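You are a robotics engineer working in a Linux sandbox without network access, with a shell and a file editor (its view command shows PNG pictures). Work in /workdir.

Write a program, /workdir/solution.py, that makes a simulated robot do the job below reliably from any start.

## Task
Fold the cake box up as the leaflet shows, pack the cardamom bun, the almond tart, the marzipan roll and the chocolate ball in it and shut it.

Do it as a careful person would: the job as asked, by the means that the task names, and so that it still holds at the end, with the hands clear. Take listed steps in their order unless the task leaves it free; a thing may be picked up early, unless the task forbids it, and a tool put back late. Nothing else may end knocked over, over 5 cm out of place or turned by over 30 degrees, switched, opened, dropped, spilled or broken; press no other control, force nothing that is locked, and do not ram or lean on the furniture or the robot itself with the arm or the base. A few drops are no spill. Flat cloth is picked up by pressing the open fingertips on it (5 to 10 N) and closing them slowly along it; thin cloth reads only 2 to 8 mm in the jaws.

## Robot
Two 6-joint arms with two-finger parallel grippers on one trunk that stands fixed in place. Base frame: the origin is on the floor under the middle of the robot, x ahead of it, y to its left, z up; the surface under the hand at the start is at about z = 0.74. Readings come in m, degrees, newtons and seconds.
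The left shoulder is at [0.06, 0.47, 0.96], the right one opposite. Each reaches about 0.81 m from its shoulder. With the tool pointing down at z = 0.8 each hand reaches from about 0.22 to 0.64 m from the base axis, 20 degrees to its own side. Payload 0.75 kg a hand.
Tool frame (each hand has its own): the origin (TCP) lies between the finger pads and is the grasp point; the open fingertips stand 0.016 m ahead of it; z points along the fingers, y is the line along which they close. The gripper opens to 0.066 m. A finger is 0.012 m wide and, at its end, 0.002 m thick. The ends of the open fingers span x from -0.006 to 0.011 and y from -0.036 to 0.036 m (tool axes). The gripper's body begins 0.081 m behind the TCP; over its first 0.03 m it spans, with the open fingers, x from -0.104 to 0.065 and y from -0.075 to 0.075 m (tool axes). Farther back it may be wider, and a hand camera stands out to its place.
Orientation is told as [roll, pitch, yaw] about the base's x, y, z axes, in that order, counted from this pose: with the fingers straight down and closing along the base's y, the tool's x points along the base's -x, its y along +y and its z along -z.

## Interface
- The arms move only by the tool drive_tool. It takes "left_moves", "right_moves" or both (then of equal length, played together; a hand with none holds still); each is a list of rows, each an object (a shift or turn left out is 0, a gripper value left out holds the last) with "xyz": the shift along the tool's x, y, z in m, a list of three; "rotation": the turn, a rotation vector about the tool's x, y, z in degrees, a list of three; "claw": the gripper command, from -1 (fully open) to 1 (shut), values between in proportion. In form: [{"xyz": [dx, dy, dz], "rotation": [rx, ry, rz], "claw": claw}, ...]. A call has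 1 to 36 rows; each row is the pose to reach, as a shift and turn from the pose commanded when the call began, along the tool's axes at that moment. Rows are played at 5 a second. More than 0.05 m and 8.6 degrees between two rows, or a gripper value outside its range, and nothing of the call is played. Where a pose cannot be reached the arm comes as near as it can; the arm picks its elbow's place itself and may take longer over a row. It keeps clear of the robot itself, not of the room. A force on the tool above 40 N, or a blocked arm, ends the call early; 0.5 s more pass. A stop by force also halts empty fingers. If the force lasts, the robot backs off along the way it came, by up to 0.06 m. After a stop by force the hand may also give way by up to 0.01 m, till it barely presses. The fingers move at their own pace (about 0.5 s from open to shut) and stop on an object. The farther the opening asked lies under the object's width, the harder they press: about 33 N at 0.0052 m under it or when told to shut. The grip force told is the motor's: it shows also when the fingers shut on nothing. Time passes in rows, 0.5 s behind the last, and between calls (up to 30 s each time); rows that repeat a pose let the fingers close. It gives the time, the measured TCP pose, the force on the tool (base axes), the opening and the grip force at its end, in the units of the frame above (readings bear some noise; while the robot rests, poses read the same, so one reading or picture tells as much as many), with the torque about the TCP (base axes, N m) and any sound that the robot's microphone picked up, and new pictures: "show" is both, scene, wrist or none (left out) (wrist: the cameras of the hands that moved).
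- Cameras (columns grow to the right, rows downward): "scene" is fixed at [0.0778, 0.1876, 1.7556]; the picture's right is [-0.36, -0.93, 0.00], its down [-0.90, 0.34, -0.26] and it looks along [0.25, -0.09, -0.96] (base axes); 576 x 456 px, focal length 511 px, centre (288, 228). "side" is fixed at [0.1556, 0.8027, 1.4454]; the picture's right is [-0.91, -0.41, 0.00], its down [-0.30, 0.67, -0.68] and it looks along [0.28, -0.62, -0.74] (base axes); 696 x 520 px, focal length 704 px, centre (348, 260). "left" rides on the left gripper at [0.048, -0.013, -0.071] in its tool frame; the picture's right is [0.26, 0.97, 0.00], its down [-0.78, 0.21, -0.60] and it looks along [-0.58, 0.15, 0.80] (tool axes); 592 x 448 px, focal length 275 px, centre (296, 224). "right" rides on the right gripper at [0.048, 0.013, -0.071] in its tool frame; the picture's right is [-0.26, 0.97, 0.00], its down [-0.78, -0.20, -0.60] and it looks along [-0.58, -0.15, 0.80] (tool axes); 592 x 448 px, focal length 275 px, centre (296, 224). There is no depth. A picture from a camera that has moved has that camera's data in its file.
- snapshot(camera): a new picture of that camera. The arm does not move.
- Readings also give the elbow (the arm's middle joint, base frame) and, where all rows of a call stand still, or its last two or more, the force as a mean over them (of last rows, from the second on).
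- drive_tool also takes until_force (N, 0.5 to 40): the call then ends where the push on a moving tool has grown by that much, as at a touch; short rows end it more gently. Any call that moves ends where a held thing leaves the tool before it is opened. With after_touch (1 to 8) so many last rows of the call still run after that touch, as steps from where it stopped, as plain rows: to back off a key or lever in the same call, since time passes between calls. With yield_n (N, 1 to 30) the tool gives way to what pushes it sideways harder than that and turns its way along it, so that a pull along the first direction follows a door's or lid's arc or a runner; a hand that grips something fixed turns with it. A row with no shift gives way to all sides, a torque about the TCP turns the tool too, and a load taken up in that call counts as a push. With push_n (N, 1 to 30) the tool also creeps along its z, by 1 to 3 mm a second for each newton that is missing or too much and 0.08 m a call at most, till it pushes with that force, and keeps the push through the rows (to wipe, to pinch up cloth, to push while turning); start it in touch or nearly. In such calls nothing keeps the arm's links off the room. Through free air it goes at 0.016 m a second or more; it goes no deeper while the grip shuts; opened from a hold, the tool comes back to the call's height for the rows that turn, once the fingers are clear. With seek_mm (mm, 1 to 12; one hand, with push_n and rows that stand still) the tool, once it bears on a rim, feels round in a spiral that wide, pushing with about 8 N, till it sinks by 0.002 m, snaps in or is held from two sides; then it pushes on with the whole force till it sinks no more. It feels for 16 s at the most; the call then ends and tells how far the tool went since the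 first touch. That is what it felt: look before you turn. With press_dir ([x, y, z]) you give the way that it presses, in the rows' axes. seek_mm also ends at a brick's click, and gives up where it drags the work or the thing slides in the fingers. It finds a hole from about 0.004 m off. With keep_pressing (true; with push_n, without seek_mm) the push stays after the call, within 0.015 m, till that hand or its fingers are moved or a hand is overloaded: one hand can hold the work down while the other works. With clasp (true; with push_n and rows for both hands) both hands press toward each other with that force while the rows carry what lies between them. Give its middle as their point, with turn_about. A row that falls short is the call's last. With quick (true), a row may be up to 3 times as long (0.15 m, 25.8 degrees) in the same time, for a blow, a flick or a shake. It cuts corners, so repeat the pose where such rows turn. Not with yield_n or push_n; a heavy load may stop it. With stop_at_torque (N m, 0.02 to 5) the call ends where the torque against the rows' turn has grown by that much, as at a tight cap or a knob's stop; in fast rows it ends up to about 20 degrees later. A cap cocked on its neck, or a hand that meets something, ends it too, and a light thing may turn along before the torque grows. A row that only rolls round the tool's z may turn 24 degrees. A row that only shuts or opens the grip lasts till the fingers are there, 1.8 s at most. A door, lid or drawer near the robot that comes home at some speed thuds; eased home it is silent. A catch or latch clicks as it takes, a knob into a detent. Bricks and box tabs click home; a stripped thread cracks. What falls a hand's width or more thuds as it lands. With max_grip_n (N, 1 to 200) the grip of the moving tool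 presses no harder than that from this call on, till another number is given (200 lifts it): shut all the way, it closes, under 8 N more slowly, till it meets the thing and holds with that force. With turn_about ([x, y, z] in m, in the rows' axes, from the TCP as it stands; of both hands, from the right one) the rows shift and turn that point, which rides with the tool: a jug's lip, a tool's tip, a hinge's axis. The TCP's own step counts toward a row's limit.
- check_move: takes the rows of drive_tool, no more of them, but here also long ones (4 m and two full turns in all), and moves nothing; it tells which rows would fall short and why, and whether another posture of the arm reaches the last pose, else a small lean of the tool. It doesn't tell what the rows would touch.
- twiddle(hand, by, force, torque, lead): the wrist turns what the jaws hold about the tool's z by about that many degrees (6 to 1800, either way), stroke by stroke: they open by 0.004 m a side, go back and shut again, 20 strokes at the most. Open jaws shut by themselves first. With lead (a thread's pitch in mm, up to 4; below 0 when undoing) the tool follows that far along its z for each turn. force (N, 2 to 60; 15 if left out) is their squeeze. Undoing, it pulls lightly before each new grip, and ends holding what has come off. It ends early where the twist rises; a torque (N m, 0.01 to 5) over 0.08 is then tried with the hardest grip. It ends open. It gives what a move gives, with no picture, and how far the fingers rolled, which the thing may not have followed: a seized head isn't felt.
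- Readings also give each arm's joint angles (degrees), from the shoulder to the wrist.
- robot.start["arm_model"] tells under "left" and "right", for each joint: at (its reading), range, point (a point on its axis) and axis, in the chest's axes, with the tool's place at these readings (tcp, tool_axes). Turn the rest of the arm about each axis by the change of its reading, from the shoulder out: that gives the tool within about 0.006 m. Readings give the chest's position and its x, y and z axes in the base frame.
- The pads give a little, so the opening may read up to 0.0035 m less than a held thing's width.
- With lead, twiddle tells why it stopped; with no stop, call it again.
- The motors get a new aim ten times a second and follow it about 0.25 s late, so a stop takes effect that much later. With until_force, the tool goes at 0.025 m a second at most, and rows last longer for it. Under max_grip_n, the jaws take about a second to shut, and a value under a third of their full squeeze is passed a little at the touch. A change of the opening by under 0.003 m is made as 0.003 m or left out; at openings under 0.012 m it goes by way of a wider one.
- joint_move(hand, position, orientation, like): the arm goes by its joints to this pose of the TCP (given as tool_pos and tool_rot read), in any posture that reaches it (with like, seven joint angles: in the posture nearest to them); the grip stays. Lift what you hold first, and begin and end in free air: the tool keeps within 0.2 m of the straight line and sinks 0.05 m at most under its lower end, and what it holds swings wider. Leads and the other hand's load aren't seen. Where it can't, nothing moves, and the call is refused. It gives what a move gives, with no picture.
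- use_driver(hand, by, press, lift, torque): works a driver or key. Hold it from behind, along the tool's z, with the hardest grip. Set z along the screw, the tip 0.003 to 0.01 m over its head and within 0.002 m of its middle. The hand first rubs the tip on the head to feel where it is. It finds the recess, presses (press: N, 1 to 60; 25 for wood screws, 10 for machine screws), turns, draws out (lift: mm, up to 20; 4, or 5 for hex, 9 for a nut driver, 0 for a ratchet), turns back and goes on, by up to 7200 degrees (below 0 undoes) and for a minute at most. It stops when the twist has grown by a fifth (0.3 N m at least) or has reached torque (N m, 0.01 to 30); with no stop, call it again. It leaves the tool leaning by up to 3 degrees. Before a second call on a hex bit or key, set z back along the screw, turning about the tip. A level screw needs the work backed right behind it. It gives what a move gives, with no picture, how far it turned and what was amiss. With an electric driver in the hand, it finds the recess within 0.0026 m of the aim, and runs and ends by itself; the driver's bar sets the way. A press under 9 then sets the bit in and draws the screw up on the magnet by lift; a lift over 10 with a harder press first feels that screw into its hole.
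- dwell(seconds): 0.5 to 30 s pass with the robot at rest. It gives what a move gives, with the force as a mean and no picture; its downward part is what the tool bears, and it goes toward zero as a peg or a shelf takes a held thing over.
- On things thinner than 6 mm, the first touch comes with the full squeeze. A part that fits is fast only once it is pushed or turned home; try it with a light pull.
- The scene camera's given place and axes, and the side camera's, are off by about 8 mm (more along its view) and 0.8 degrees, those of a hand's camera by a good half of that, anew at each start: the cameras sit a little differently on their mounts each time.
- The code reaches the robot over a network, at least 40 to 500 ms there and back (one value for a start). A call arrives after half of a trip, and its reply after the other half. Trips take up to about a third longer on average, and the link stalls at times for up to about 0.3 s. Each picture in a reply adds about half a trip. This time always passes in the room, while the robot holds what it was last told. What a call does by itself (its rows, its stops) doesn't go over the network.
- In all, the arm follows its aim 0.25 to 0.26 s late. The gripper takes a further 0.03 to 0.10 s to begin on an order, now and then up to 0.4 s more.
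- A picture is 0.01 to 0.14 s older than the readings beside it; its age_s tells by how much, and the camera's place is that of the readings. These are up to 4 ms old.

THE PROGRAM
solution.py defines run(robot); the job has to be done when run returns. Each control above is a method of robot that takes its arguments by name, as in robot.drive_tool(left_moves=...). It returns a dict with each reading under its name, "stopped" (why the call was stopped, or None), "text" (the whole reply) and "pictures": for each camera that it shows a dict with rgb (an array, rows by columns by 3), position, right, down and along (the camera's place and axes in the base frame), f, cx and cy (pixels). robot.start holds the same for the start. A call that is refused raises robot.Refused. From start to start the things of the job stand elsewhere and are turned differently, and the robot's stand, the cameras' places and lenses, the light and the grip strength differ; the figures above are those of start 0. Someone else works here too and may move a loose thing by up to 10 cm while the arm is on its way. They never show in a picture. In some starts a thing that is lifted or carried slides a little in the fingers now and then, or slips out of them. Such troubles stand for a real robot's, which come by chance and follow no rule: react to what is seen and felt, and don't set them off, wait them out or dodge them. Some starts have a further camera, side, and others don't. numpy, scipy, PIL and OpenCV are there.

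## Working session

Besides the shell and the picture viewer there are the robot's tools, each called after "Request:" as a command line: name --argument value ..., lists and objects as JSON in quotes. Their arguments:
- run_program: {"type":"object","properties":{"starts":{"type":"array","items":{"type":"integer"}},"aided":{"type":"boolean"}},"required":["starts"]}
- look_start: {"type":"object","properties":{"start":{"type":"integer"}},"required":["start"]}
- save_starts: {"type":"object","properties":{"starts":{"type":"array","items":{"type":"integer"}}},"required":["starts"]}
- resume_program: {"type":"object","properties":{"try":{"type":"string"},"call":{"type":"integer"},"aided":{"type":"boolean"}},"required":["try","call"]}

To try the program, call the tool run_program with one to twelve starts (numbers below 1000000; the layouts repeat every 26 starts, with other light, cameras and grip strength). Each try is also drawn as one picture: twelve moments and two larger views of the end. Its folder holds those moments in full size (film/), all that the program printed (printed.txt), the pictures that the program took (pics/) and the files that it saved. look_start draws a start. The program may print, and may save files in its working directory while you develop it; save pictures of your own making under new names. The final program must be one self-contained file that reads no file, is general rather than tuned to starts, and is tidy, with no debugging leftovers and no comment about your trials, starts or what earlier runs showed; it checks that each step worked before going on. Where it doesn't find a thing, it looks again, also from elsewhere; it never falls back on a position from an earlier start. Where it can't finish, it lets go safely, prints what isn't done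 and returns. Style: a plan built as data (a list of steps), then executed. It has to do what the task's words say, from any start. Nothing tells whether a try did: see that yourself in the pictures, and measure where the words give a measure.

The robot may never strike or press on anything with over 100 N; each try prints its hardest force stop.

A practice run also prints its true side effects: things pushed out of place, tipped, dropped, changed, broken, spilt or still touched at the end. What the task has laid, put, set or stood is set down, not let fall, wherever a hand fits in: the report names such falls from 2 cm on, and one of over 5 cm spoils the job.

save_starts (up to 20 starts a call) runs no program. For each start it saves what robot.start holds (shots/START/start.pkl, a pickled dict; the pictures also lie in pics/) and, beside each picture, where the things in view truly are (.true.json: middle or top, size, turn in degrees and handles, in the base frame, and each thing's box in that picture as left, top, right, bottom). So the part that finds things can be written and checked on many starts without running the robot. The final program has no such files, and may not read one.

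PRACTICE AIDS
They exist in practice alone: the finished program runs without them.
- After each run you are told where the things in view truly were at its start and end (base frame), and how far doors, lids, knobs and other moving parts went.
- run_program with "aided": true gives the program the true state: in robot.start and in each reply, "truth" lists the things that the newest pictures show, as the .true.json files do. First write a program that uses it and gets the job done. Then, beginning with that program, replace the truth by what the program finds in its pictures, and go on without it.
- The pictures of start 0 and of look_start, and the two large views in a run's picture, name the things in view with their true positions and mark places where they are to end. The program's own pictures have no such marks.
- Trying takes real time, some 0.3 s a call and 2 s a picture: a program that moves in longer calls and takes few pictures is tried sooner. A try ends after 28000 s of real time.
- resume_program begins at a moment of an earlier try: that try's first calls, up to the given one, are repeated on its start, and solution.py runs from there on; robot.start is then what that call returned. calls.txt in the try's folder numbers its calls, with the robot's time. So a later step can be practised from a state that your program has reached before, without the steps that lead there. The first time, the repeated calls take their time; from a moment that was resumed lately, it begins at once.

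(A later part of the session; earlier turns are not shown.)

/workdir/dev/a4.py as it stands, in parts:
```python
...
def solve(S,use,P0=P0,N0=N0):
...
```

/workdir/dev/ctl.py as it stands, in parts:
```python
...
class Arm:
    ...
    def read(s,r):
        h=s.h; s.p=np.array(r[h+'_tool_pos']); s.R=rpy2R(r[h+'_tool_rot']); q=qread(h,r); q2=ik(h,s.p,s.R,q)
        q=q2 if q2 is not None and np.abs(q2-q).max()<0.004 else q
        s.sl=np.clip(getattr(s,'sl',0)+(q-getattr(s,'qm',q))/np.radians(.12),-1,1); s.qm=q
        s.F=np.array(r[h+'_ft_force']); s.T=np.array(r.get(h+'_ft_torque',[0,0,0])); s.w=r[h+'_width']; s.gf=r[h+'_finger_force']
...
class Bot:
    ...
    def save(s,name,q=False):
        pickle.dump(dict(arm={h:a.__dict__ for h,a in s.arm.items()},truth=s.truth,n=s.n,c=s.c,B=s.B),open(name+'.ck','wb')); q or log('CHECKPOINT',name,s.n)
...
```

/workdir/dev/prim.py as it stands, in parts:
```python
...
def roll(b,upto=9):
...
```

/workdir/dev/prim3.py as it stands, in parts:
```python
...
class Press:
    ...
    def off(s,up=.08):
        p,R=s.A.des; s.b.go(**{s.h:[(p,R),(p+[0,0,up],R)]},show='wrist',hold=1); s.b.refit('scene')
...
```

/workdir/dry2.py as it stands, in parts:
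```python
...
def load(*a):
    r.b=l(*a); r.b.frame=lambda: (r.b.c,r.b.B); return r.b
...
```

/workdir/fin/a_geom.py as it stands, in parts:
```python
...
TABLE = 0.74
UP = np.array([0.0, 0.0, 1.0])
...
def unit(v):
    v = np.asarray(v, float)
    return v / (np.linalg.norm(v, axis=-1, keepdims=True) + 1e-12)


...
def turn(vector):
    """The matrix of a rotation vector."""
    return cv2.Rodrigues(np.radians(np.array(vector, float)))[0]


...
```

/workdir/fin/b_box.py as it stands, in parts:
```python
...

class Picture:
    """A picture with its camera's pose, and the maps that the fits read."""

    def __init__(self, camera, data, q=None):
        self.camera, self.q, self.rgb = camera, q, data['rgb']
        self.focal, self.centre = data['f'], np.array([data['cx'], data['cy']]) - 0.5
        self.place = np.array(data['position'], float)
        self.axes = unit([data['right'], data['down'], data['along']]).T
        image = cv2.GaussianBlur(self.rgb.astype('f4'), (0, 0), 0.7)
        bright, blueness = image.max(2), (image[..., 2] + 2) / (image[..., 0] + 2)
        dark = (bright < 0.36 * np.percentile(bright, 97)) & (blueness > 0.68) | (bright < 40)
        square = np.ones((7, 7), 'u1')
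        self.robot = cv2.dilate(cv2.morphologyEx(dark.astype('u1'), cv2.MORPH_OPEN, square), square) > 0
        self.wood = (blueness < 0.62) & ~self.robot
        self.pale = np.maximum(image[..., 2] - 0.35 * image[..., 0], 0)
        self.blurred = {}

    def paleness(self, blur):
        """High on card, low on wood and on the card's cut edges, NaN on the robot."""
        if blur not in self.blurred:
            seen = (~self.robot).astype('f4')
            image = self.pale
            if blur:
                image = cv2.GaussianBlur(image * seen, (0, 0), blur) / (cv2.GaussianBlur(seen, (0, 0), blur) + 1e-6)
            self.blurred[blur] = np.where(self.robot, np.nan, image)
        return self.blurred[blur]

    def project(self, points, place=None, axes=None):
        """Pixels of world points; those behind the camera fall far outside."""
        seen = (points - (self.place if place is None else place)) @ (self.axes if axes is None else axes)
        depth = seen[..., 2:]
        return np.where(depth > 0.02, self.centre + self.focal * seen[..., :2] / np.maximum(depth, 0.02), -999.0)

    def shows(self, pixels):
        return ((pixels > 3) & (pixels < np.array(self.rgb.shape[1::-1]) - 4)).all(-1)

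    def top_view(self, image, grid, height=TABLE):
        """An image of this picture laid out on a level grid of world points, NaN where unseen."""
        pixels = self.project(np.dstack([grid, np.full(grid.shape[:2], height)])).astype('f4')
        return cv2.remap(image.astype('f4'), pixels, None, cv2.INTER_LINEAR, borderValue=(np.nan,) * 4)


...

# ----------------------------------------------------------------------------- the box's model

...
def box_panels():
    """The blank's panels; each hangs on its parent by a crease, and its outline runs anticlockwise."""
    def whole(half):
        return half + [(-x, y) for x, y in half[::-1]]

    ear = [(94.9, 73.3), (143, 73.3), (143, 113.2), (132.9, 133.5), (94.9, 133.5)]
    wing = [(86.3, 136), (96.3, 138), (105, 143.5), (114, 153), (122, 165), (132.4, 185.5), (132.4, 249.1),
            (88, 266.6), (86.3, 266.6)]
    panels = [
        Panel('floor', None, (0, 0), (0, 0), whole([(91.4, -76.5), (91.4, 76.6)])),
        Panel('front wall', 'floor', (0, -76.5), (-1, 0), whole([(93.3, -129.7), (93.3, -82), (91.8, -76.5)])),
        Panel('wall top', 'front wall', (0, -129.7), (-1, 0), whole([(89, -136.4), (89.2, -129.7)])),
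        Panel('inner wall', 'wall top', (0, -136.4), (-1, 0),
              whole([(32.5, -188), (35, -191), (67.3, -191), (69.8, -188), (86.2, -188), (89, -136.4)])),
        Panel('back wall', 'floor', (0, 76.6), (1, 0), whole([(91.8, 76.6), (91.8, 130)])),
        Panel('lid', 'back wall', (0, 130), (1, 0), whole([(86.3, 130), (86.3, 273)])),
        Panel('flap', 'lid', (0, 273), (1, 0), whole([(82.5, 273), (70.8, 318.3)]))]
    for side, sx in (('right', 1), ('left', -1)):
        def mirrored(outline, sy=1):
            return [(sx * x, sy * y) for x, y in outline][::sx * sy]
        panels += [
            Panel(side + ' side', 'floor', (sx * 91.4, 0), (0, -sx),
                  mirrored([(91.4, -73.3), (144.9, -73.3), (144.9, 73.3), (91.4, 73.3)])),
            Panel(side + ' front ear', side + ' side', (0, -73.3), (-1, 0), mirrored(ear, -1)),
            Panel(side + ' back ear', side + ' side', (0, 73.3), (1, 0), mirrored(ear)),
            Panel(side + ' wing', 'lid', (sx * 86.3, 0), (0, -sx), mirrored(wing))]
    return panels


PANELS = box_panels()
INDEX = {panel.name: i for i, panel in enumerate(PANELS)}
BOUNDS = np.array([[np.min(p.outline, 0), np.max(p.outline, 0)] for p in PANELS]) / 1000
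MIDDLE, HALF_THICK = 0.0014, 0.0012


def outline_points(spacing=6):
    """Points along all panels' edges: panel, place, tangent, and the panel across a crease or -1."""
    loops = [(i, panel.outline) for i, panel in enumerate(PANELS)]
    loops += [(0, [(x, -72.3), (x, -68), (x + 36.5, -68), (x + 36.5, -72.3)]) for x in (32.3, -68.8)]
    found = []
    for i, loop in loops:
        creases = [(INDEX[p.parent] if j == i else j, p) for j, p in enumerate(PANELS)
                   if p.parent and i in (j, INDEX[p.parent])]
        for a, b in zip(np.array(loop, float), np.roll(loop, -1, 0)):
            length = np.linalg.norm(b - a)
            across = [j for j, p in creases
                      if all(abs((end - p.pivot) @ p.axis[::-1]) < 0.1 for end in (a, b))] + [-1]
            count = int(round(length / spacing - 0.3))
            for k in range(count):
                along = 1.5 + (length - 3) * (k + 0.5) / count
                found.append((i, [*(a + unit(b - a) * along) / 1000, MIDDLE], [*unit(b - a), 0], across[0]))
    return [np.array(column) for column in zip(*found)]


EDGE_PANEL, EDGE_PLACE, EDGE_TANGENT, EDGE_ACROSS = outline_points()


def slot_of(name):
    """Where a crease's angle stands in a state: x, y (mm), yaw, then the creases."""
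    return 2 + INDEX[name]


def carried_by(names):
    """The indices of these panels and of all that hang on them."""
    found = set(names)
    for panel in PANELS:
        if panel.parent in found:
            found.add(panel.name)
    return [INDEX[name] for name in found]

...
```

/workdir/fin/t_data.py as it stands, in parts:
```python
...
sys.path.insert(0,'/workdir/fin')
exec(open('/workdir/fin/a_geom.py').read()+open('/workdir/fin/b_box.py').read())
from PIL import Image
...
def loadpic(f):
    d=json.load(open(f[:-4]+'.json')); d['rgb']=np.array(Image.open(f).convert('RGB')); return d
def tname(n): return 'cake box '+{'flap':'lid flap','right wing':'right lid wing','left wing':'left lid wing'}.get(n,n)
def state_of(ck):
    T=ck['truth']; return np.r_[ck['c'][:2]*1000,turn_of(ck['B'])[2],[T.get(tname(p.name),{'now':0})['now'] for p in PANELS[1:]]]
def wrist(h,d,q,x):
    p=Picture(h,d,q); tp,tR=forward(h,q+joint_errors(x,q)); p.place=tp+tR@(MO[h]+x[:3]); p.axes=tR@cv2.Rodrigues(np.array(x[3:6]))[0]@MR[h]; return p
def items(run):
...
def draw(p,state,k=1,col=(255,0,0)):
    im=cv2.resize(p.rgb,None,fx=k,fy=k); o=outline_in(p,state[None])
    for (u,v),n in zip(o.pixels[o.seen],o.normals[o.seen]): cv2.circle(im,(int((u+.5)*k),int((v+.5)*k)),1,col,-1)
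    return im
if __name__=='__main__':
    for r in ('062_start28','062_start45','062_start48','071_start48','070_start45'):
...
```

View /workdir/v/a.png

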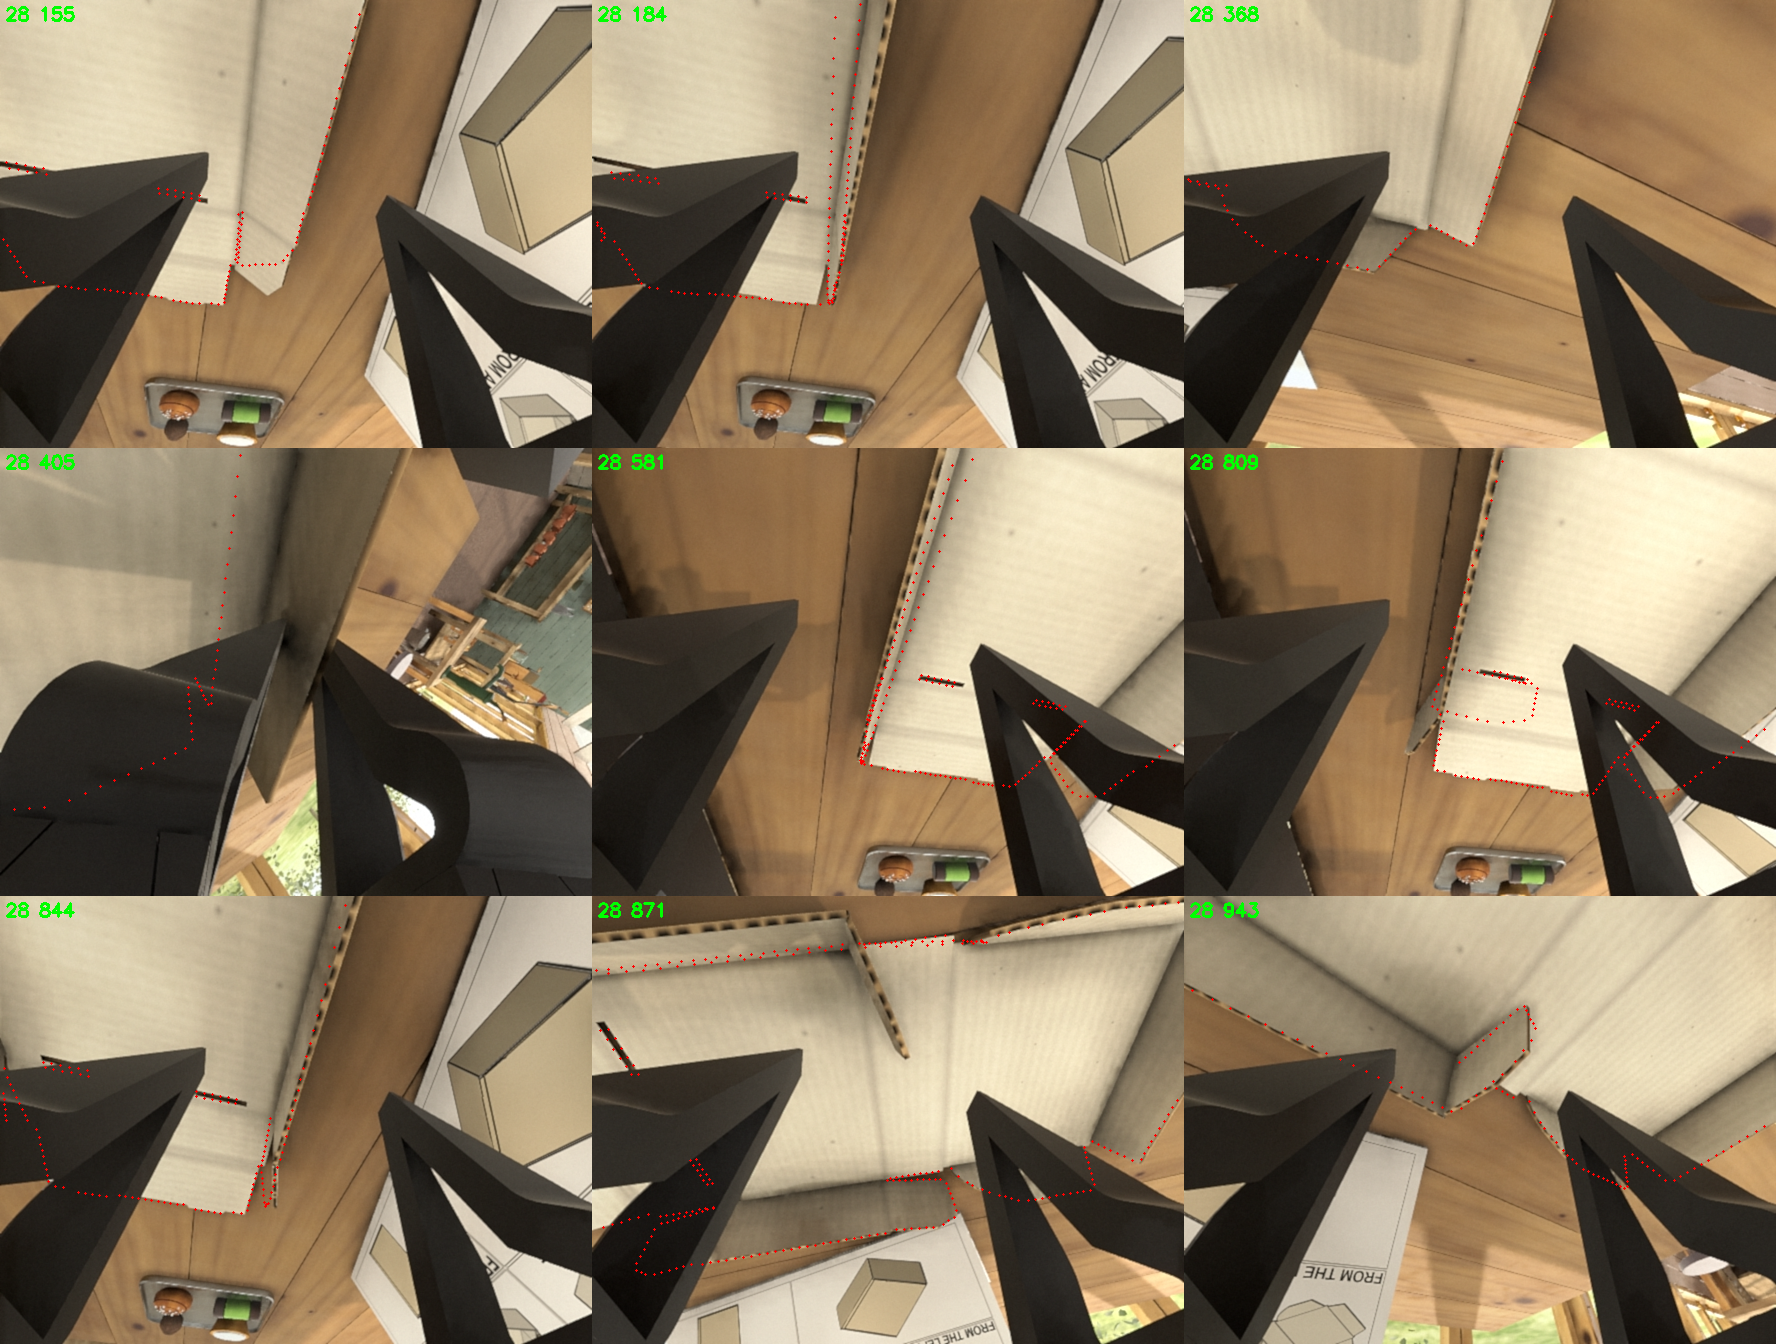

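```bash
cd /workdir; python3 - <<'E'
s=open('fin/b_box.py').read()
a=s.index('class Picture'); b=s.index("# ----------------------------------------------------------------------------- the box's model")
s=s[:a]+'''class Picture:
    """A picture with its camera's pose, and the maps that the fits read."""

    def __init__(self, camera, data, q=None):
        self.camera, self.q, self.rgb = camera, q, data['rgb']
        self.focal, self.centre = data['f'], np.array([data['cx'], data['cy']]) - 0.5
        self.place = np.array(data['position'], float)
        self.axes = unit([data['right'], data['down'], data['along']]).T
        image = cv2.GaussianBlur(self.rgb.astype('f4'), (0, 0), 0.7)
        bright, blueness = image.max(2), (image[..., 2] + 2) / (image[..., 0] + 2)
        dark = (bright < 0.36 * np.percentile(bright, 97)) & (blueness > 0.68) | (bright < 40)
        square = np.ones((7, 7), 'u1')
        self.robot = cv2.dilate(cv2.morphologyEx(dark.astype('u1'), cv2.MORPH_OPEN, square), square) > 0
        self.wood = (blueness < 0.62) & ~self.robot
        self.tones = np.dstack([np.maximum(image[..., 2] - 0.35 * image[..., 0], 0), blueness])
        self.tones[self.robot] = np.nan

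    def project(self, points, place=None, axes=None):
        """Pixels of world points; those behind the camera fall far outside."""
        seen = (points - (self.place if place is None else place)) @ (self.axes if axes is None else axes)
        depth = seen[..., 2:]
        return np.where(depth > 0.02, self.centre + self.focal * seen[..., :2] / np.maximum(depth, 0.02), -999.0)

    def shows(self, pixels):
        return ((pixels > 3) & (pixels < np.array(self.rgb.shape[1::-1]) - 4)).all(-1)

    def top_view(self, image, grid, height=TABLE):
        """An image of this picture laid out on a level grid of world points."""
        return sample(image, self.project(np.dstack([grid, np.full(grid.shape[:2], height)])))


def sample(image, pixels):
    """The image at a table of pixels, NaN outside it."""
    image, pixels = np.asarray(image, 'f4'), pixels.astype('f4')
    if not pixels.size:
        return np.zeros(pixels.shape[:2] + image.shape[2:], 'f4')
    return np.concatenate([cv2.remap(image, pixels[i:i + 30000], None, cv2.INTER_LINEAR, borderValue=(np.nan,) * 4)
                           for i in range(0, len(pixels), 30000)])


def across(image, pixels, normals, steps):
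    return sample(image, pixels[:, None] + normals[:, None] * steps[:, None])


def card_ends(tones, gap):
    """From 0 to 1, how plainly card gives way to wood or to a cut edge along these profiles."""
    inside, outside = tones[:, :-gap], tones[:, gap:]
    darker = (inside[..., 0] - outside[..., 0]) / (inside[..., 0] + 15) / 0.45
    browner = (inside[..., 1] - outside[..., 1]) / 0.2
    return (0.45 * np.clip(darker, 0, 1) + 0.55 * np.clip(browner, 0, 1)) * (inside[..., 1] > 0.6)


def votes(picture, pixels, normals, offsets, slack, due):
    """Support for outline points moved along their normals by each row of offsets (pixels)."""
    reach = int(min(np.abs(offsets).max(initial=0), 70) + slack) + 1
    ends = card_ends(across(picture.tones, pixels, normals, np.arange(-reach - 2.0, reach + 3)), 4)
    if not ends.size:
        return np.zeros(offsets.shape, 'f4')
    wide = cv2.dilate(np.nan_to_num(ends), np.ones((1, 2 * int(slack) + 1), 'u1'))
    ends = np.where(np.isnan(ends), 0, cv2.blur(wide, (2 * int(slack / 2 + 0.5) + 1, 1)) - 0.25 * due[:, None])
    columns = np.clip(offsets + (reach + 0.5), 0, 2 * reach).astype('i4')
    return ends.astype('f4').ravel()[columns + np.arange(len(ends), dtype='i4') * ends.shape[1]]


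def find_edges(picture, pixels, normals, reach):
    """The nearest edge of card along each normal, whether there is one, and whether the view is clear."""
    steps = np.arange(-reach - 2, reach + 2.01, 0.5)
    tones = across(picture.tones, pixels, normals, steps)
    ends = card_ends(tones, 8)
    slope = np.nan_to_num(tones[:, 3:-5, 0] - tones[:, 5:-3, 0])
    steps, rows = steps[4:-4], np.arange(len(pixels))
    best = (np.nan_to_num(ends) * np.maximum(slope, 0) * np.exp(-0.5 * (steps / reach) ** 2)).argmax(1)
    near = np.clip(best[:, None] + np.arange(-3, 4), 0, len(steps) - 1)
    weights = np.maximum(slope[rows[:, None], near], 0) ** 2
    offset = (weights * steps[near]).sum(1) / (weights.sum(1) + 1e-9)
    return pixels + normals * offset[:, None], ends[rows, best] > 0.25, ~np.isnan(ends).any(1)


def shifted(place, axes, change, pivot):
    """A camera's pose after a small shift (m) and turn (rad) about a pivot; takes many at once."""
    turns = Rotation.from_rotvec(change[..., 3:]).as_matrix()
    return pivot + turns @ (place - pivot) + change[..., :3], turns @ axes


'''+s[b:]
a=s.index('PANELS = box_panels()')
s=s[:a]+'''PANELS = box_panels()
INDEX = {panel.name: i for i, panel in enumerate(PANELS)}
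BOUNDS = np.array([[np.min(p.outline, 0), np.max(p.outline, 0)] for p in PANELS]) / 1000
MIDDLE, HALF_THICK = 0.0014, 0.0012

# A state of the box is x, y (mm), yaw and these angles. The inner wall's is shared by the two
# creases beside the wall top.
CREASES = [panel.name for panel in PANELS if panel.name not in ('floor', 'wall top')]
SLOT = {name: 3 + i for i, name in enumerate(CREASES)}


def outline_points(spacing=7):
    """Points on both faces along all edges: panel, place, tangent, face, the panel across a crease or -1."""
    loops = [(i, panel.outline) for i, panel in enumerate(PANELS)]
    loops += [(0, [(x, -72.3), (x, -68), (x + 36.5, -68), (x + 36.5, -72.3)]) for x in (32.3, -68.8)]
    found = []
    for i, loop in loops:
        creases = [(INDEX[p.parent] if j == i else j, p) for j, p in enumerate(PANELS)
                   if p.parent and i in (j, INDEX[p.parent])]
        for a, b in zip(np.array(loop, float), np.roll(loop, -1, 0)):
            length, tangent = np.linalg.norm(b - a), unit(b - a)
            other = next((j for j, p in creases
                          if all(abs((end - p.pivot) @ p.axis[::-1]) < 0.1 for end in (a, b))), -1)
            count = int(length / spacing + 0.3)
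            for k in range(count):
                place = (a + tangent * (1.5 + (length - 3) * (k + 0.5) / count)) / 1000
                for face in (-1, 1) if other < 0 else (-1,):
                    found.append((i, [*place, MIDDLE + face * HALF_THICK], [*tangent, 0], face, other))
    return [np.array(column) for column in zip(*found)]


EDGE_PANEL, EDGE_PLACE, EDGE_TANGENT, EDGE_FACE, EDGE_ACROSS = outline_points()


def edges_on(names):
    """Which outline points lie on these panels or on any that hang on them."""
    found = set(names) | ({'wall top'} if 'inner wall' in names else set())
    for panel in PANELS:
        if panel.parent in found:
            found.add(panel.name)
    return np.isin(EDGE_PANEL, [INDEX[name] for name in found])


def panel_poses(states):
    """Axes and origins of all panels, for a stack of states."""
    axes = np.empty((len(states), len(PANELS), 3, 3))
    origins = np.empty((len(states), len(PANELS), 3))
    axes[:, 0] = Rotation.from_rotvec(states[:, 2:3] * UP, degrees=True).as_matrix()
    origins[:, 0, :2], origins[:, 0, 2] = states[:, :2] / 1000, TABLE
    for i, panel in enumerate(PANELS[1:], 1):
        shared = panel.name in ('wall top', 'inner wall')
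        angles = states[:, SLOT['inner wall']] / 2 if shared else states[:, SLOT[panel.name]]
        fold = Rotation.from_rotvec(angles[:, None] * [*panel.axis, 0], degrees=True).as_matrix()
        pivot, parent = np.array([*np.divide(panel.pivot, 1000), MIDDLE]), INDEX[panel.parent]
        axes[:, i] = axes[:, parent] @ fold
        origins[:, i] = origins[:, parent] + np.einsum('kij,kj->ki', axes[:, parent], pivot - fold @ pivot)
    return axes, origins


def edge_places(poses, which=slice(None)):
    axes, origins = (part[:, EDGE_PANEL[which]] for part in poses)
    return origins + np.einsum('knij,nj->kni', axes, EDGE_PLACE[which])


def edge_pixels(picture, places, tangents, place=None, axes=None):
    """Pixels of outline points, and their normals pointing off the card."""
    pixels = picture.project(places, place, axes)
    along = unit(picture.project(places + 0.001 * tangents, place, axes) - pixels)
    return pixels, np.stack([-along[..., 1], along[..., 0]], -1)


Outline = namedtuple('Outline', 'row point places tangents due')


def outline_in(picture, states, which=None):
    """The outline points that the picture would show, for each row of states.

    Those on a face turned to the camera are due to show as an edge; the far border of a cut edge
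    shows only against more card.
    """
    which = np.arange(len(EDGE_PANEL)) if which is None else np.flatnonzero(which)
    axes, origins = poses = panel_poses(states)
    eye = np.einsum('kpji,kpj->kpi', axes, picture.place - origins) - MIDDLE * UP
    panel, other, face = EDGE_PANEL[which], EDGE_ACROSS[which], EDGE_FACE[which]
    facing = eye[:, panel, 2] * face > 0
    cut_shows = ((eye[:, panel] - EDGE_PLACE[which]) * np.cross(EDGE_TANGENT[which], UP)).sum(-1) > 0
    places = edge_places(poses, which)
    row, column = np.nonzero(np.where(other < 0, facing | cut_shows, facing & (eye[:, other, 2] > 0))
                             & picture.shows(picture.project(places)))
    places, clear = places[row, column], np.ones(len(row), bool)
    for i, (low, high) in enumerate(BOUNDS):
        local = np.einsum('ni,nij->nj', places - origins[row, i], axes[row, i]) - MIDDLE * UP
        share = local[:, 2] / (local[:, 2] - eye[row, i, 2] + 1e-12)
        cross = (local + share[:, None] * (eye[row, i] - local))[:, :2]
        clear &= ~((share > 0) & (share < 1) & ((cross > low) & (cross < high)).all(1) & (panel[column] != i))
    row, column, point = row[clear], column[clear], which[column[clear]]
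    tangents = np.einsum('nij,nj->ni', axes[row, panel[column]], EDGE_TANGENT[point]) * face[column, None]
    return Outline(row, point, places[clear], tangents, facing[row, column] & (other[column] < 0))


# --------------------------------------------------------------------------- fitting the box

def search(pictures, state, ranges, shift=0, spin=0, ignore=()):
    """The best state on a grid: angles of some creases within ranges, and shifts and turns of the box."""
    coarse = max(2.5, shift / 5)
    steps = [np.arange(-round(span / step), round(span / step) + 1) * step
             for span, step in ((shift, coarse), (shift, coarse), (spin, coarse / 2))]
    changes = np.stack(np.meshgrid(*steps), -1).reshape(-1, 3).astype('f4')
    step = {'back wall': 1.5, 'lid': 1.5, 'front wall': 2.0}
    grid = np.meshgrid(*[np.arange(low, high + 0.1, step.get(name, 3.0)) for name, (low, high) in ranges.items()])
    states = np.tile(state, (grid[0].size if ranges else 1, 1))
    for name, angles in zip(ranges, grid):
        states[:, SLOT[name]] = angles.ravel()
    moving, known = edges_on(ranges), ~edges_on(ignore)
    seen = outline_in(pictures[0], state[None]).places
    if not len(seen):
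        return state
    pivot = np.average(seen, 0, np.linalg.norm(seen - pictures[0].place, axis=1) ** -3)
    score = (-0.02 * np.abs(states - state).sum(1)
             - 2 * ((changes / [shift + 1, shift + 1, spin + 1]) ** 2).sum(1)[:, None])
    for picture in pictures:
        for rows, which in ((states, moving & known), (state[None], ~moving & known)):
            o = outline_in(picture, rows, which)
            pixels, normals = edge_pixels(picture, o.places, o.tangents)
            nudges = ([0.001, 0, 0], [0, 0.001, 0], np.cross(UP, o.places - pivot) * np.pi / 180)
            slopes = np.array([((picture.project(o.places + d) - pixels) * normals).sum(1) for d in nudges], 'f4')
            slack = 0.0006 * coarse * picture.focal / np.linalg.norm(pivot - picture.place)
            support = votes(picture, pixels, normals, changes @ slopes, slack, o.due)
            weight = np.equal.outer(o.row, np.arange(len(rows))) * np.float32(0.5 if picture.q is None else 1)
            score += support @ weight
    change, row = np.unravel_index(score.argmax(), score.shape)
    best, (dx, dy, dyaw) = states[row], changes[change]
    best[:2] = (pivot * 1000 + turn([0, 0, dyaw]) @ ([*best[:2], 0] - pivot * 1000))[:2] + [dx, dy]
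    best[2] += dyaw
    return best


Fit = namedtuple('Fit', 'state doubt match edges')


def refine(pictures, state, spread):
    """Least squares on the edges. The first picture sets the frame; the others may sit a little off."""
    prior, count = state.copy(), len(state)
    slack = [np.repeat([0.0004, 0.002] if i == 0 else [0.0012, 0.003], 3) for i in range(len(pictures))]
    scale = np.concatenate([spread, *slack])
    x = np.zeros(len(scale))
    for reach in (5, 4, 3, 2, 2):
        normal, gradient = np.eye(len(x)), x.copy()
        state = prior + (x * scale)[:count]
        poses = panel_poses(state + np.vstack([np.zeros(count), np.eye(count) * 0.01]))
        expected, matched = [], []
        for i, picture in enumerate(pictures):
            own = slice(count + 6 * i, count + 6 * i + 6)
            changes = (x * scale)[own] + np.vstack([np.zeros(6), np.eye(6) * 1e-5])
            pivot = picture.place if picture.q is not None else np.array([*prior[:2] / 1000, TABLE])
            eyes, axes = shifted(picture.place, picture.axes, changes, pivot)
            o = outline_in(picture, state[None])
            places = edge_places(poses, o.point)
            pixels, normals = edge_pixels(picture, o.places, o.tangents, eyes[0], axes[0])
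            found, ok, clear = find_edges(picture, pixels, normals, reach if picture.q is not None else 2)
            slopes = np.zeros((len(x), len(pixels)))
            slopes[:count] = ((picture.project(places[1:], eyes[0], axes[0]) - pixels) * normals).sum(-1) / 0.01
            slopes[own] = ((picture.project(o.places, eyes[1:, None], axes[1:]) - pixels) * normals).sum(-1) / 1e-5
            slopes *= scale[:, None]
            error = ((pixels - found) * normals).sum(1)
            weight = ok * clear * np.where(o.due, 1, 0.3) / (1 + (error / (0.35 * reach)) ** 2)
            normal += (slopes * weight) @ slopes.T
            gradient += slopes @ (weight * error)
            expected.append(np.sum(o.due & clear))
            matched.append(o.point[o.due & clear & ok & (np.abs(error) < 1.5)])
        x -= np.linalg.solve(normal, gradient)
    doubt = (np.sqrt(np.diag(np.linalg.inv(normal))) * scale)[:count]
    edges = np.bincount(EDGE_PANEL[np.concatenate(matched)], minlength=len(PANELS))
    return Fit(prior + (x * scale)[:count], doubt, len(matched[0]) / max(expected[0], 25), edges)


def fit_box(pictures, state, free=(), shift=10, spin=5):
    """Fit the box to pictures. free: groups of creases that may have moved, each as {name: range}."""
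    names = [name for group in free for name in group]
    if free and len(free[0]) == 1:
        state = search(pictures, state, free[0], shift, spin, [name for name in names if name not in free[0]])
    else:
        state = search(pictures, state, {}, shift, spin, names)
    for group in free:
        state = search(pictures, state, group)
    spread = np.r_[4, 4, 2, np.where(np.abs(state[3:]) > 2, 1.0, 0.15)]
    spread[[SLOT[name] for name in names]] = 6
    return refine(pictures, state, spread)


def locate_camera(picture, state, pivot, spread):
    """The pose from which the picture shows the flat blank as it does, and the share of edges found."""
    spread, random = np.repeat(spread, 3), np.random.default_rng(0)
    start, change = (picture.place, picture.axes), np.zeros(6)
    picture = copy.copy(picture)
    for width, slack in ((1, 5), (0.5, 4), (0.25, 2.5), (0.1, 1.5), (0, 4), (0, 3), (0, 2)):
        eyes, axes = shifted(*start, change + np.vstack([np.zeros(6), np.diag(spread) / 100]), pivot)
        picture.place, picture.axes = eyes[0], axes[0]
        o = outline_in(picture, state[None], EDGE_FACE > 0)
        pixels, normals = edge_pixels(picture, o.places, o.tangents)
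        slopes = ((picture.project(o.places, eyes[1:, None], axes[1:]) - pixels) * normals).sum(-1) * 100
        if width:
            tries = np.vstack([np.zeros(6), random.normal(size=(4000, 6)) * width])
            score = votes(picture, pixels, normals, (tries @ slopes).astype('f4'), slack, o.due).sum(1)
            change += spread * tries[np.argmax(score - ((tries + change / spread) ** 2).sum(1))]
        else:
            found, ok, clear = find_edges(picture, pixels, normals, slack)
            error = ((pixels - found) * normals).sum(1)
            weighed = slopes * ok * clear / (1 + (error / (0.35 * slack)) ** 2)
            change -= spread * np.linalg.solve(np.eye(6) + weighed @ slopes.T, change / spread + weighed @ error)
    return *shifted(*start, change, pivot), np.sum(ok & clear & (np.abs(error) < 1.2)) / max(clear.sum(), 40)


'''
open('fin/b_box.py','w').write(s)
s=open('fin/t_data.py').read()
s=s.replace("[T.get(tname(p.name),{'now':0})['now'] for p in PANELS[1:]]]","[sum(T.get(tname(k),{'now':0})['now'] for k in [n]+['wall top']*(n=='inner wall')) for n in CREASES]]")
s=s.replace("    for (u,v),n in zip(o.pixels[o.seen],o.normals[o.seen]): cv2.circle(im,(int((u+.5)*k),int((v+.5)*k)),1,col,-1)","    for (u,v),d in zip(p.project(o.places),o.due): cv2.circle(im,(int((u+.5)*k),int((v+.5)*k)),1,col if d else (0,0,255),-1)")
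s=s.replace("if __name__","""def scene_pose(start):
    p=Picture('scene',loadpic(f'/workdir/runs/062_start{start}/pics/003_scene.png'))
    b=[t for f in glob.glob(f'/workdir/shots/{start%26}/pics/*.true.json') for t in (lambda d:d if isinstance(d,list) else d['things'])(json.load(open(f))) if t['name']=='cake box'][0]
    S=np.zeros(16); S[:3]=[b['centre'][0]*1000,b['centre'][1]*1000,b['yaw']]
    o,R,m=locate_camera(p,S,np.array([*b['centre'][:2],TABLE]),(.012,.012)); print('scene',m); return o,R
def sheet(ims,cols=3,n=9):
    ims=[cv2.resize(i,(592,448)) for i in ims[:n]]; ims+=[ims[0]*0]*(-len(ims)%cols); Image.fromarray(np.vstack([np.hstack(ims[i:i+cols]) for i in range(0,len(ims),cols)])).save('/workdir/v/a.png')
if __name__""")
open('fin/t_data.py','w').write(s)
E
cat > fin/t_fit.py <<'E'
exec(open('/workdir/fin/t_data.py').read().split("if __name__")[0])
import time
np.set_printoptions(precision=1,suppress=True,linewidth=220)
rng=np.random.default_rng(1); ims=[]; E=[]; T0=time.process_time()
for run in sys.argv[1].split(','):
    prev=None; sc=scene_pose(int(run.split('start')[1]))
    for ck,m in items(run):
        S=state_of(ck)
        if m and prev is not None and abs(S[SLOT['back wall']])<2:
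            h=m[0]; p=wrist(h,loadpic(m[1]),ck['arm'][h]['qm'],ck['arm'][h]['x']); ps=Picture('scene',loadpic(m[2])); ps.place,ps.axes=sc
            k=max(range(3,16),key=lambda i:abs(S[i]-prev[i])); nm=CREASES[k-3]; s0=prev.copy(); s0[:3]=S[:3]+rng.normal(size=3)*[4,4,2]; sd=nm.split()[0]
            if 'ear' in nm and S[k]>30: free=[{sd+' side':(60,100)},{nm:(-20,110)}]
            elif 'ear' in nm or 'side' in nm and S[k]>80: nm=sd+' side'; k=SLOT[nm]; free=[{nm:(40,105)},{sd+' front ear':(-45,10)},{sd+' back ear':(-45,10)}]
            else: free=[{nm:(-3,110)}]
            t=time.process_time(); f=fit_box([p,ps] if '-s' in sys.argv else [p],s0,free); t=time.process_time()-t
            e=f.state-S; E.append(np.r_[e[:3],e[k],t]); ks=[SLOT[n] for g in free for n in g]
            if abs(e[ks]).max()>4 or abs(e[:2]).max()>2.5:
                print(run[-2:],ck['n'],f'{nm:16s}',S[ks],'e',e[ks],f.doubt[ks],f'n{f.edges[INDEX[nm]]:3d} pose',e[:3],f.doubt[:3],f'm{f.match:.2f}')
                ims.append(draw(p,f.state)); cv2.putText(ims[-1],f"{run[-2:]} {ck['n']}",(5,20),0,.6,(0,255,0),2)
        prev=S
print(len(E),np.median(np.abs(E),0),np.percentile(np.abs(E),90,0))
if ims: sheet(ims)
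E
python3 fin/t_fit.py 062_start28,062_start45,062_start48; python3 fin/t_fit.py 062_start28,062_start45,062_start48 -s
```

```text
scene 0.959866220735786
28 184 right side       [79.] e [16.4] [0.3] n  9 pose [6.3 1.  0.4] [0.6 0.8 0.2] m0.62
28 300 right wing       [77.5] e [10.3] [1.] n  2 pose [ 0.2  1.3 -0.1] [0.8 1.2 0.1] m0.61
28 335 flap             [16.5] e [6.2] [2.5] n 25 pose [-2.7  0.4 -0. ] [1.4 0.6 0.2] m0.94
28 809 left side        [ 88.3 -18.1 -18.1] e [ 0.6 -0.6 18.1] [0.3 0.4 6. ] n 12 pose [-0.7 -0.5 -0.1] [0.6 0.8 0.2] m0.84
28 844 right side       [ 86.6 -11.9 -11.8] e [11.6 12.5 11.8] [0.5 0.7 6. ] n  1 pose [ 7.7  3.5 -2.9] [0.7 0.7 0.2] m0.44
scene 0.8955823293172691
45 69 right side       [0.2] e [2.9] [1.3] n 19 pose [-3.4  1.4  1.2] [0.5 0.9 0.2] m1.00
45 203 right side       [73.7] e [27.4] [0.5] n  0 pose [12.8  2.4  0.4] [0.6 1.  0.2] m0.37
45 435 flap             [10.6] e [-5.1] [2.9] n 23 pose [0.8 0.4 0.1] [1.2 0.6 0.3] m1.00
45 470 flap             [21.3] e [-10.8] [3.2] n 22 pose [ 2.6 -0.6  0. ] [1.2 0.6 0.2] m0.91
45 696 left side        [66.5] e [21.9] [0.3] n 12 pose [-10.1   0.1  -0.2] [0.6 0.8 0.2] m0.66
45 884 left wing        [74.1] e [8.7] [0.5] n 16 pose [-0.   1.   0.1] [0.7 0.8 0.1] m0.77
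45 969 left side        [85.2 -8.2 -8.1] e [ 0.9 -0.9  8.1] [0.3 0.5 6. ] n 13 pose [-0.2  0.1  0.1] [0.6 0.8 0.2] m0.83
45 1004 left side        [ 91.  -30.7 -30.7] e [ 0.3 -0.7 21.7] [0.3 0.4 6. ] n 16 pose [ 0.1  0.3 -0. ] [0.6 0.7 0.2] m0.93
45 1041 right side       [86.  -8.8 -8.8] e [17.4 14.5  8.8] [0.5 1.  6. ] n  2 pose [ 9.5  1.4 -0.1] [0.6 0.8 0.2] m0.41
scene 0.9331103678929766
48 312 right side       [103.7   0.   -0.2] e [-63.7   0.    0.2] [6. 6. 6.] n  0 pose [-4.3 -4.5 -1.9] [4. 4. 2.] m0.00
48 804 left side        [0.] e [-0.5] [1.1] n 19 pose [ 0.3 -2.8 -0.1] [0.5 0.7 0.2] m0.97
48 829 left side        [0.6] e [-0.5] [1.1] n 18 pose [ 0.4 -3.5 -0.1] [0.5 0.7 0.2] m0.98
48 875 left side        [6.4] e [-0.1] [1.1] n 18 pose [ 0.4 -2.9 -0.2] [0.5 0.8 0.1] m0.90
48 914 left side        [15.3] e [0.6] [0.9] n 17 pose [ 0.1 -3.1 -0.1] [0.6 0.8 0.2] m0.91
48 949 left side        [29.5] e [0.5] [0.7] n 18 pose [ 0.  -3.2 -0.3] [0.6 0.7 0.2] m0.90
48 988 left side        [70.1] e [12.4] [0.3] n 15 pose [-4.2 -2.3 -0.1] [0.6 0.8 0.2] m0.83
48 1320 left side        [84.9 -6.1 -6. ] e [-0.6 11.2  6. ] [0.7 0.7 6. ] n 18 pose [ 0.6 -2.8 -0. ] [0.9 0.8 0.2] m0.72
48 1357 left side        [ 88.2 -17.8 -17.8] e [ 0.7 19.8 11.8] [0.3 0.5 6. ] n 13 pose [-0.1 -2.3 -0.1] [0.6 0.7 0.2] m0.62
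48 1402 right side       [ 87.3 -16.2 -16.2] e [10.7 17.8 16.2] [0.4 0.6 6. ] n  6 pose [ 6.9  4.2 -2.3] [0.6 0.8 0.2] m0.49
48 1462 left front ear   [76.6 72.7] e [-0.4  9.2] [0.2 0.5] n  2 pose [ 0.3 -4.5  0. ] [0.6 0.5 0.1] m0.79
95 [0.5 0.7 0.1 0.5 0.1] [2.6 2.6 0.3 9.9 0.1]
scene 0.959866220735786
28 184 right side       [79.] e [15.7] [0.3] n 10 pose [4.8 0.7 0.4] [0.5 0.7 0.1] m0.66
28 581 left side        [73.8] e [10.5] [0.3] n  6 pose [-3.  -0.8 -0.4] [0.5 0.7 0.1] m0.73
28 809 left side        [ 88.3 -18.1 -18.1] e [ 0.1 -0.6 18.1] [0.3 0.4 6. ] n 12 pose [-0.2 -0.6 -0.3] [0.5 0.7 0.1] m0.83
28 844 right side       [ 86.6 -11.9 -11.8] e [10.1 14.2 13.7] [0.5 0.5 2.2] n  2 pose [-0.4  0.4 -0. ] [0.6 0.6 0.2] m0.57
scene 0.8955823293172691
45 69 right side       [0.2] e [1.8] [1.1] n 24 pose [-3.3  0.3  1. ] [0.5 0.7 0.1] m1.00
45 435 flap             [10.6] e [-5.2] [2.4] n 38 pose [ 0.   0.2 -0.1] [0.8 0.5 0.1] m1.00
45 470 flap             [21.3] e [-9.8] [3.1] n 36 pose [ 0.6 -0.8 -0.2] [0.8 0.5 0.1] m0.91
45 884 left wing        [74.1] e [8.] [0.4] n 18 pose [ 0.   0.4 -0. ] [0.6 0.7 0.1] m0.77
45 969 left side        [85.2 -8.2 -8.1] e [ 0.3 -0.4  8.1] [0.4 0.4 6. ] n 12 pose [ 0.3 -0.3 -0.2] [0.5 0.6 0.1] m0.81
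45 1004 left side        [ 91.  -30.7 -30.7] e [ 0.1 -0.4 21.7] [0.3 0.4 6. ] n 15 pose [ 0.3 -0.1 -0.2] [0.5 0.6 0.1] m0.91
45 1041 right side       [86.  -8.8 -8.8] e [-0.1 -0.1  5.8] [0.3 0.3 6. ] n 24 pose [-0.4  0.6  0.2] [0.5 0.6 0.1] m0.89
scene 0.9331103678929766
48 312 right side       [103.7   0.   -0.2] e [-16.   -5.9   2.2] [0.9 1.7 2. ] n  7 pose [ 6.5  0.8 -0.2] [1.2 1.2 0.2] m0.00
48 1320 left side        [84.9 -6.1 -6. ] e [ 0.3 10.8  0.2] [0.6 0.6 1. ] n 19 pose [-0.3 -1.9  0. ] [0.7 0.6 0.1] m0.76
48 1402 right side       [ 87.3 -16.2 -16.2] e [ 5.8 18.7 -2.4] [0.5 0.6 1. ] n  6 pose [-1.8  1.1  0.4] [0.6 0.6 0.1] m0.59
48 1435 left back ear    [72.8 82.8] e [ 14.8 -84.4] [0.3 0.4] n 18 pose [ 0.7 -1.7 -0.3] [0.6 0.7 0.1] m0.62
48 1462 left front ear   [76.6 72.7] e [-0.4 -1. ] [0.2 0.3] n 16 pose [ 0.1 -3.7  0.2] [0.5 0.5 0.1] m0.84
95 [0.4 0.5 0.1 0.5 0.1] [0.9 1.5 0.3 3.3 0.2]
```

View /workdir/v/a.png

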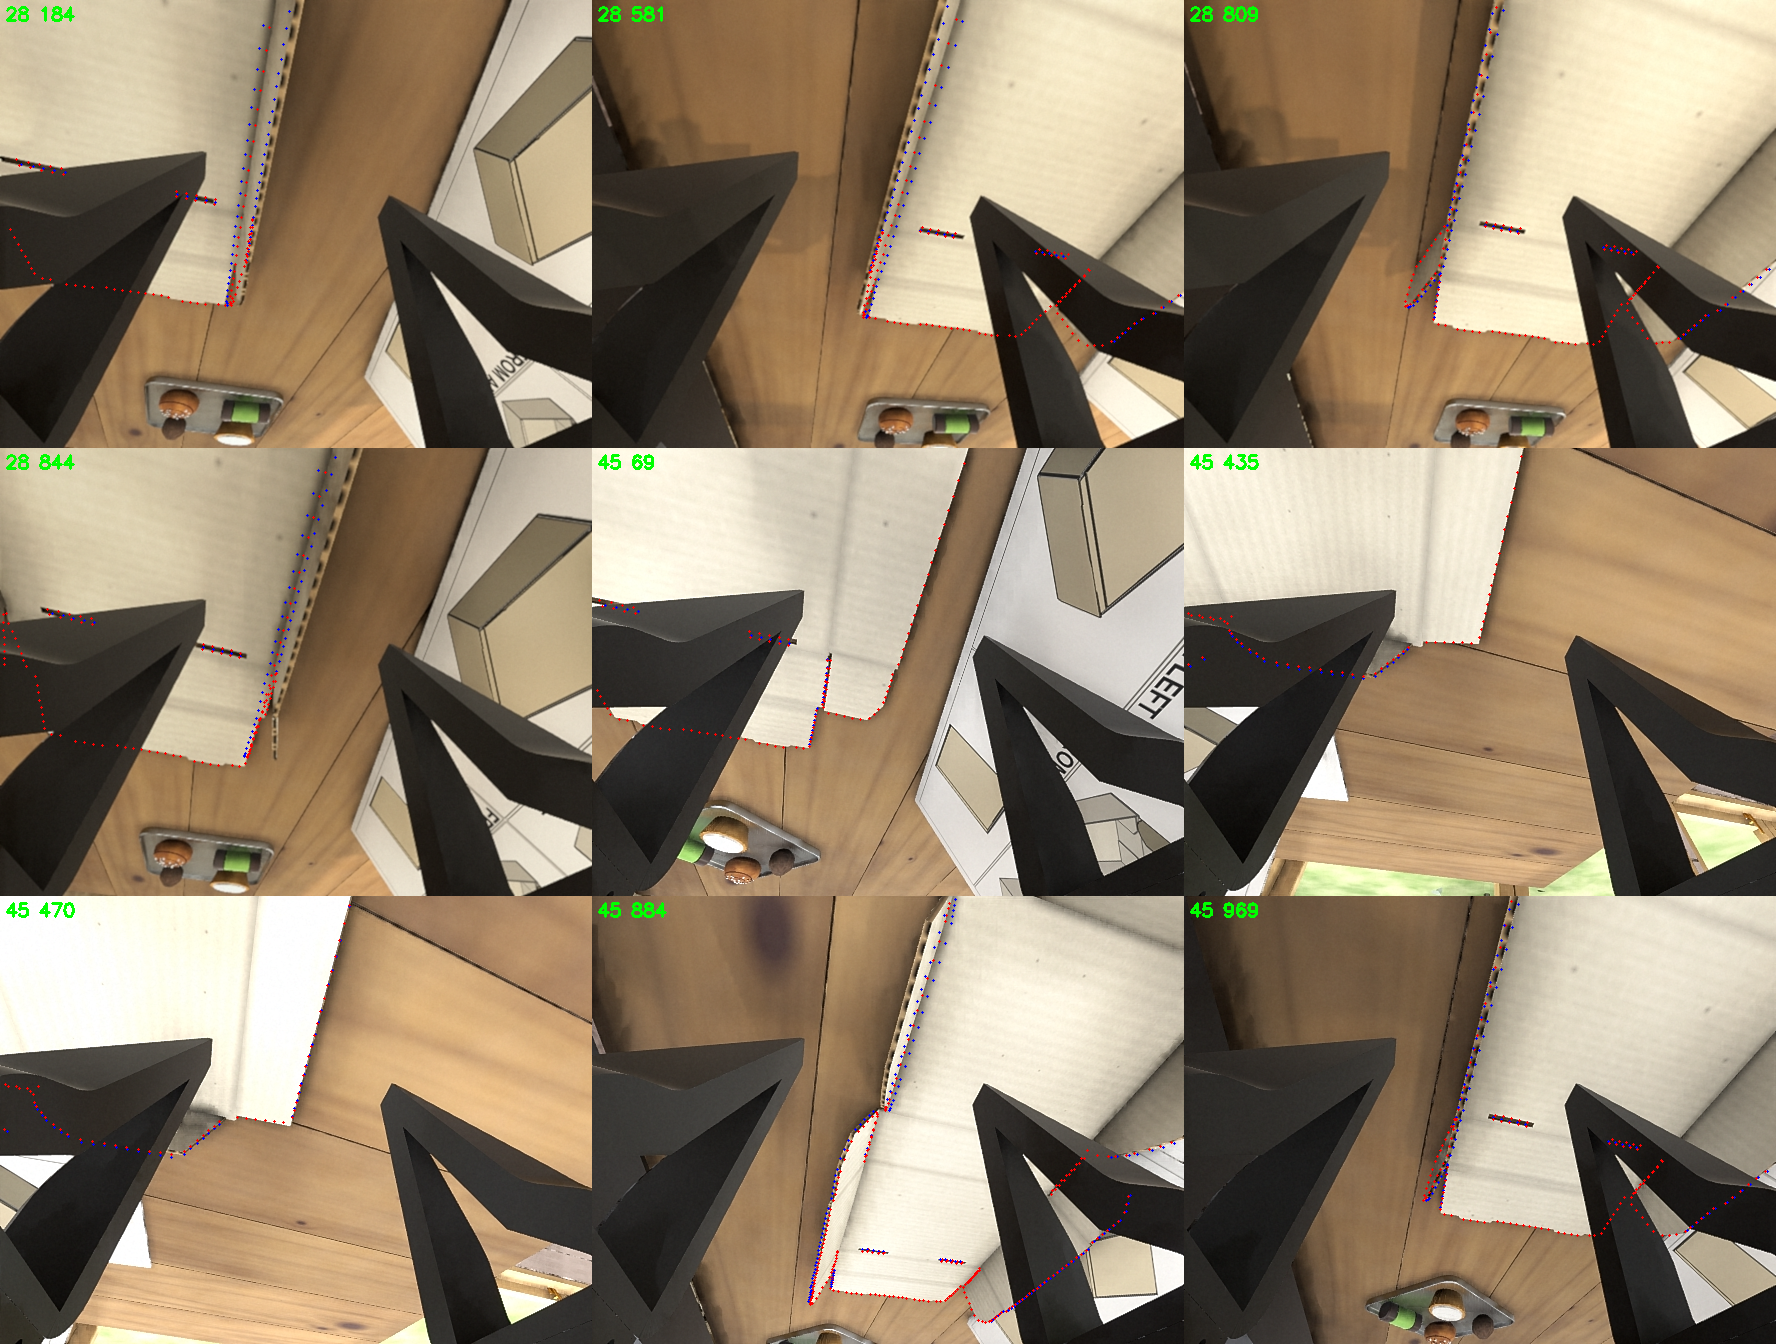

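```bash
cd /workdir; sed -i 's/^if ims: sheet(ims)/if ims: sheet(ims[-6:] if "-l" in sys.argv else ims)/' fin/t_fit.py; cp v/a.png v/b.png; python3 fin/t_fit.py 062_start48 -s -l | tail -1; cp v/a.png v/c.png; cp v/b.png v/a.png
```

```text
39 [0.3 0.8 0.1 0.5 0.1] [0.9 2.2 0.2 1.9 0.2]
```

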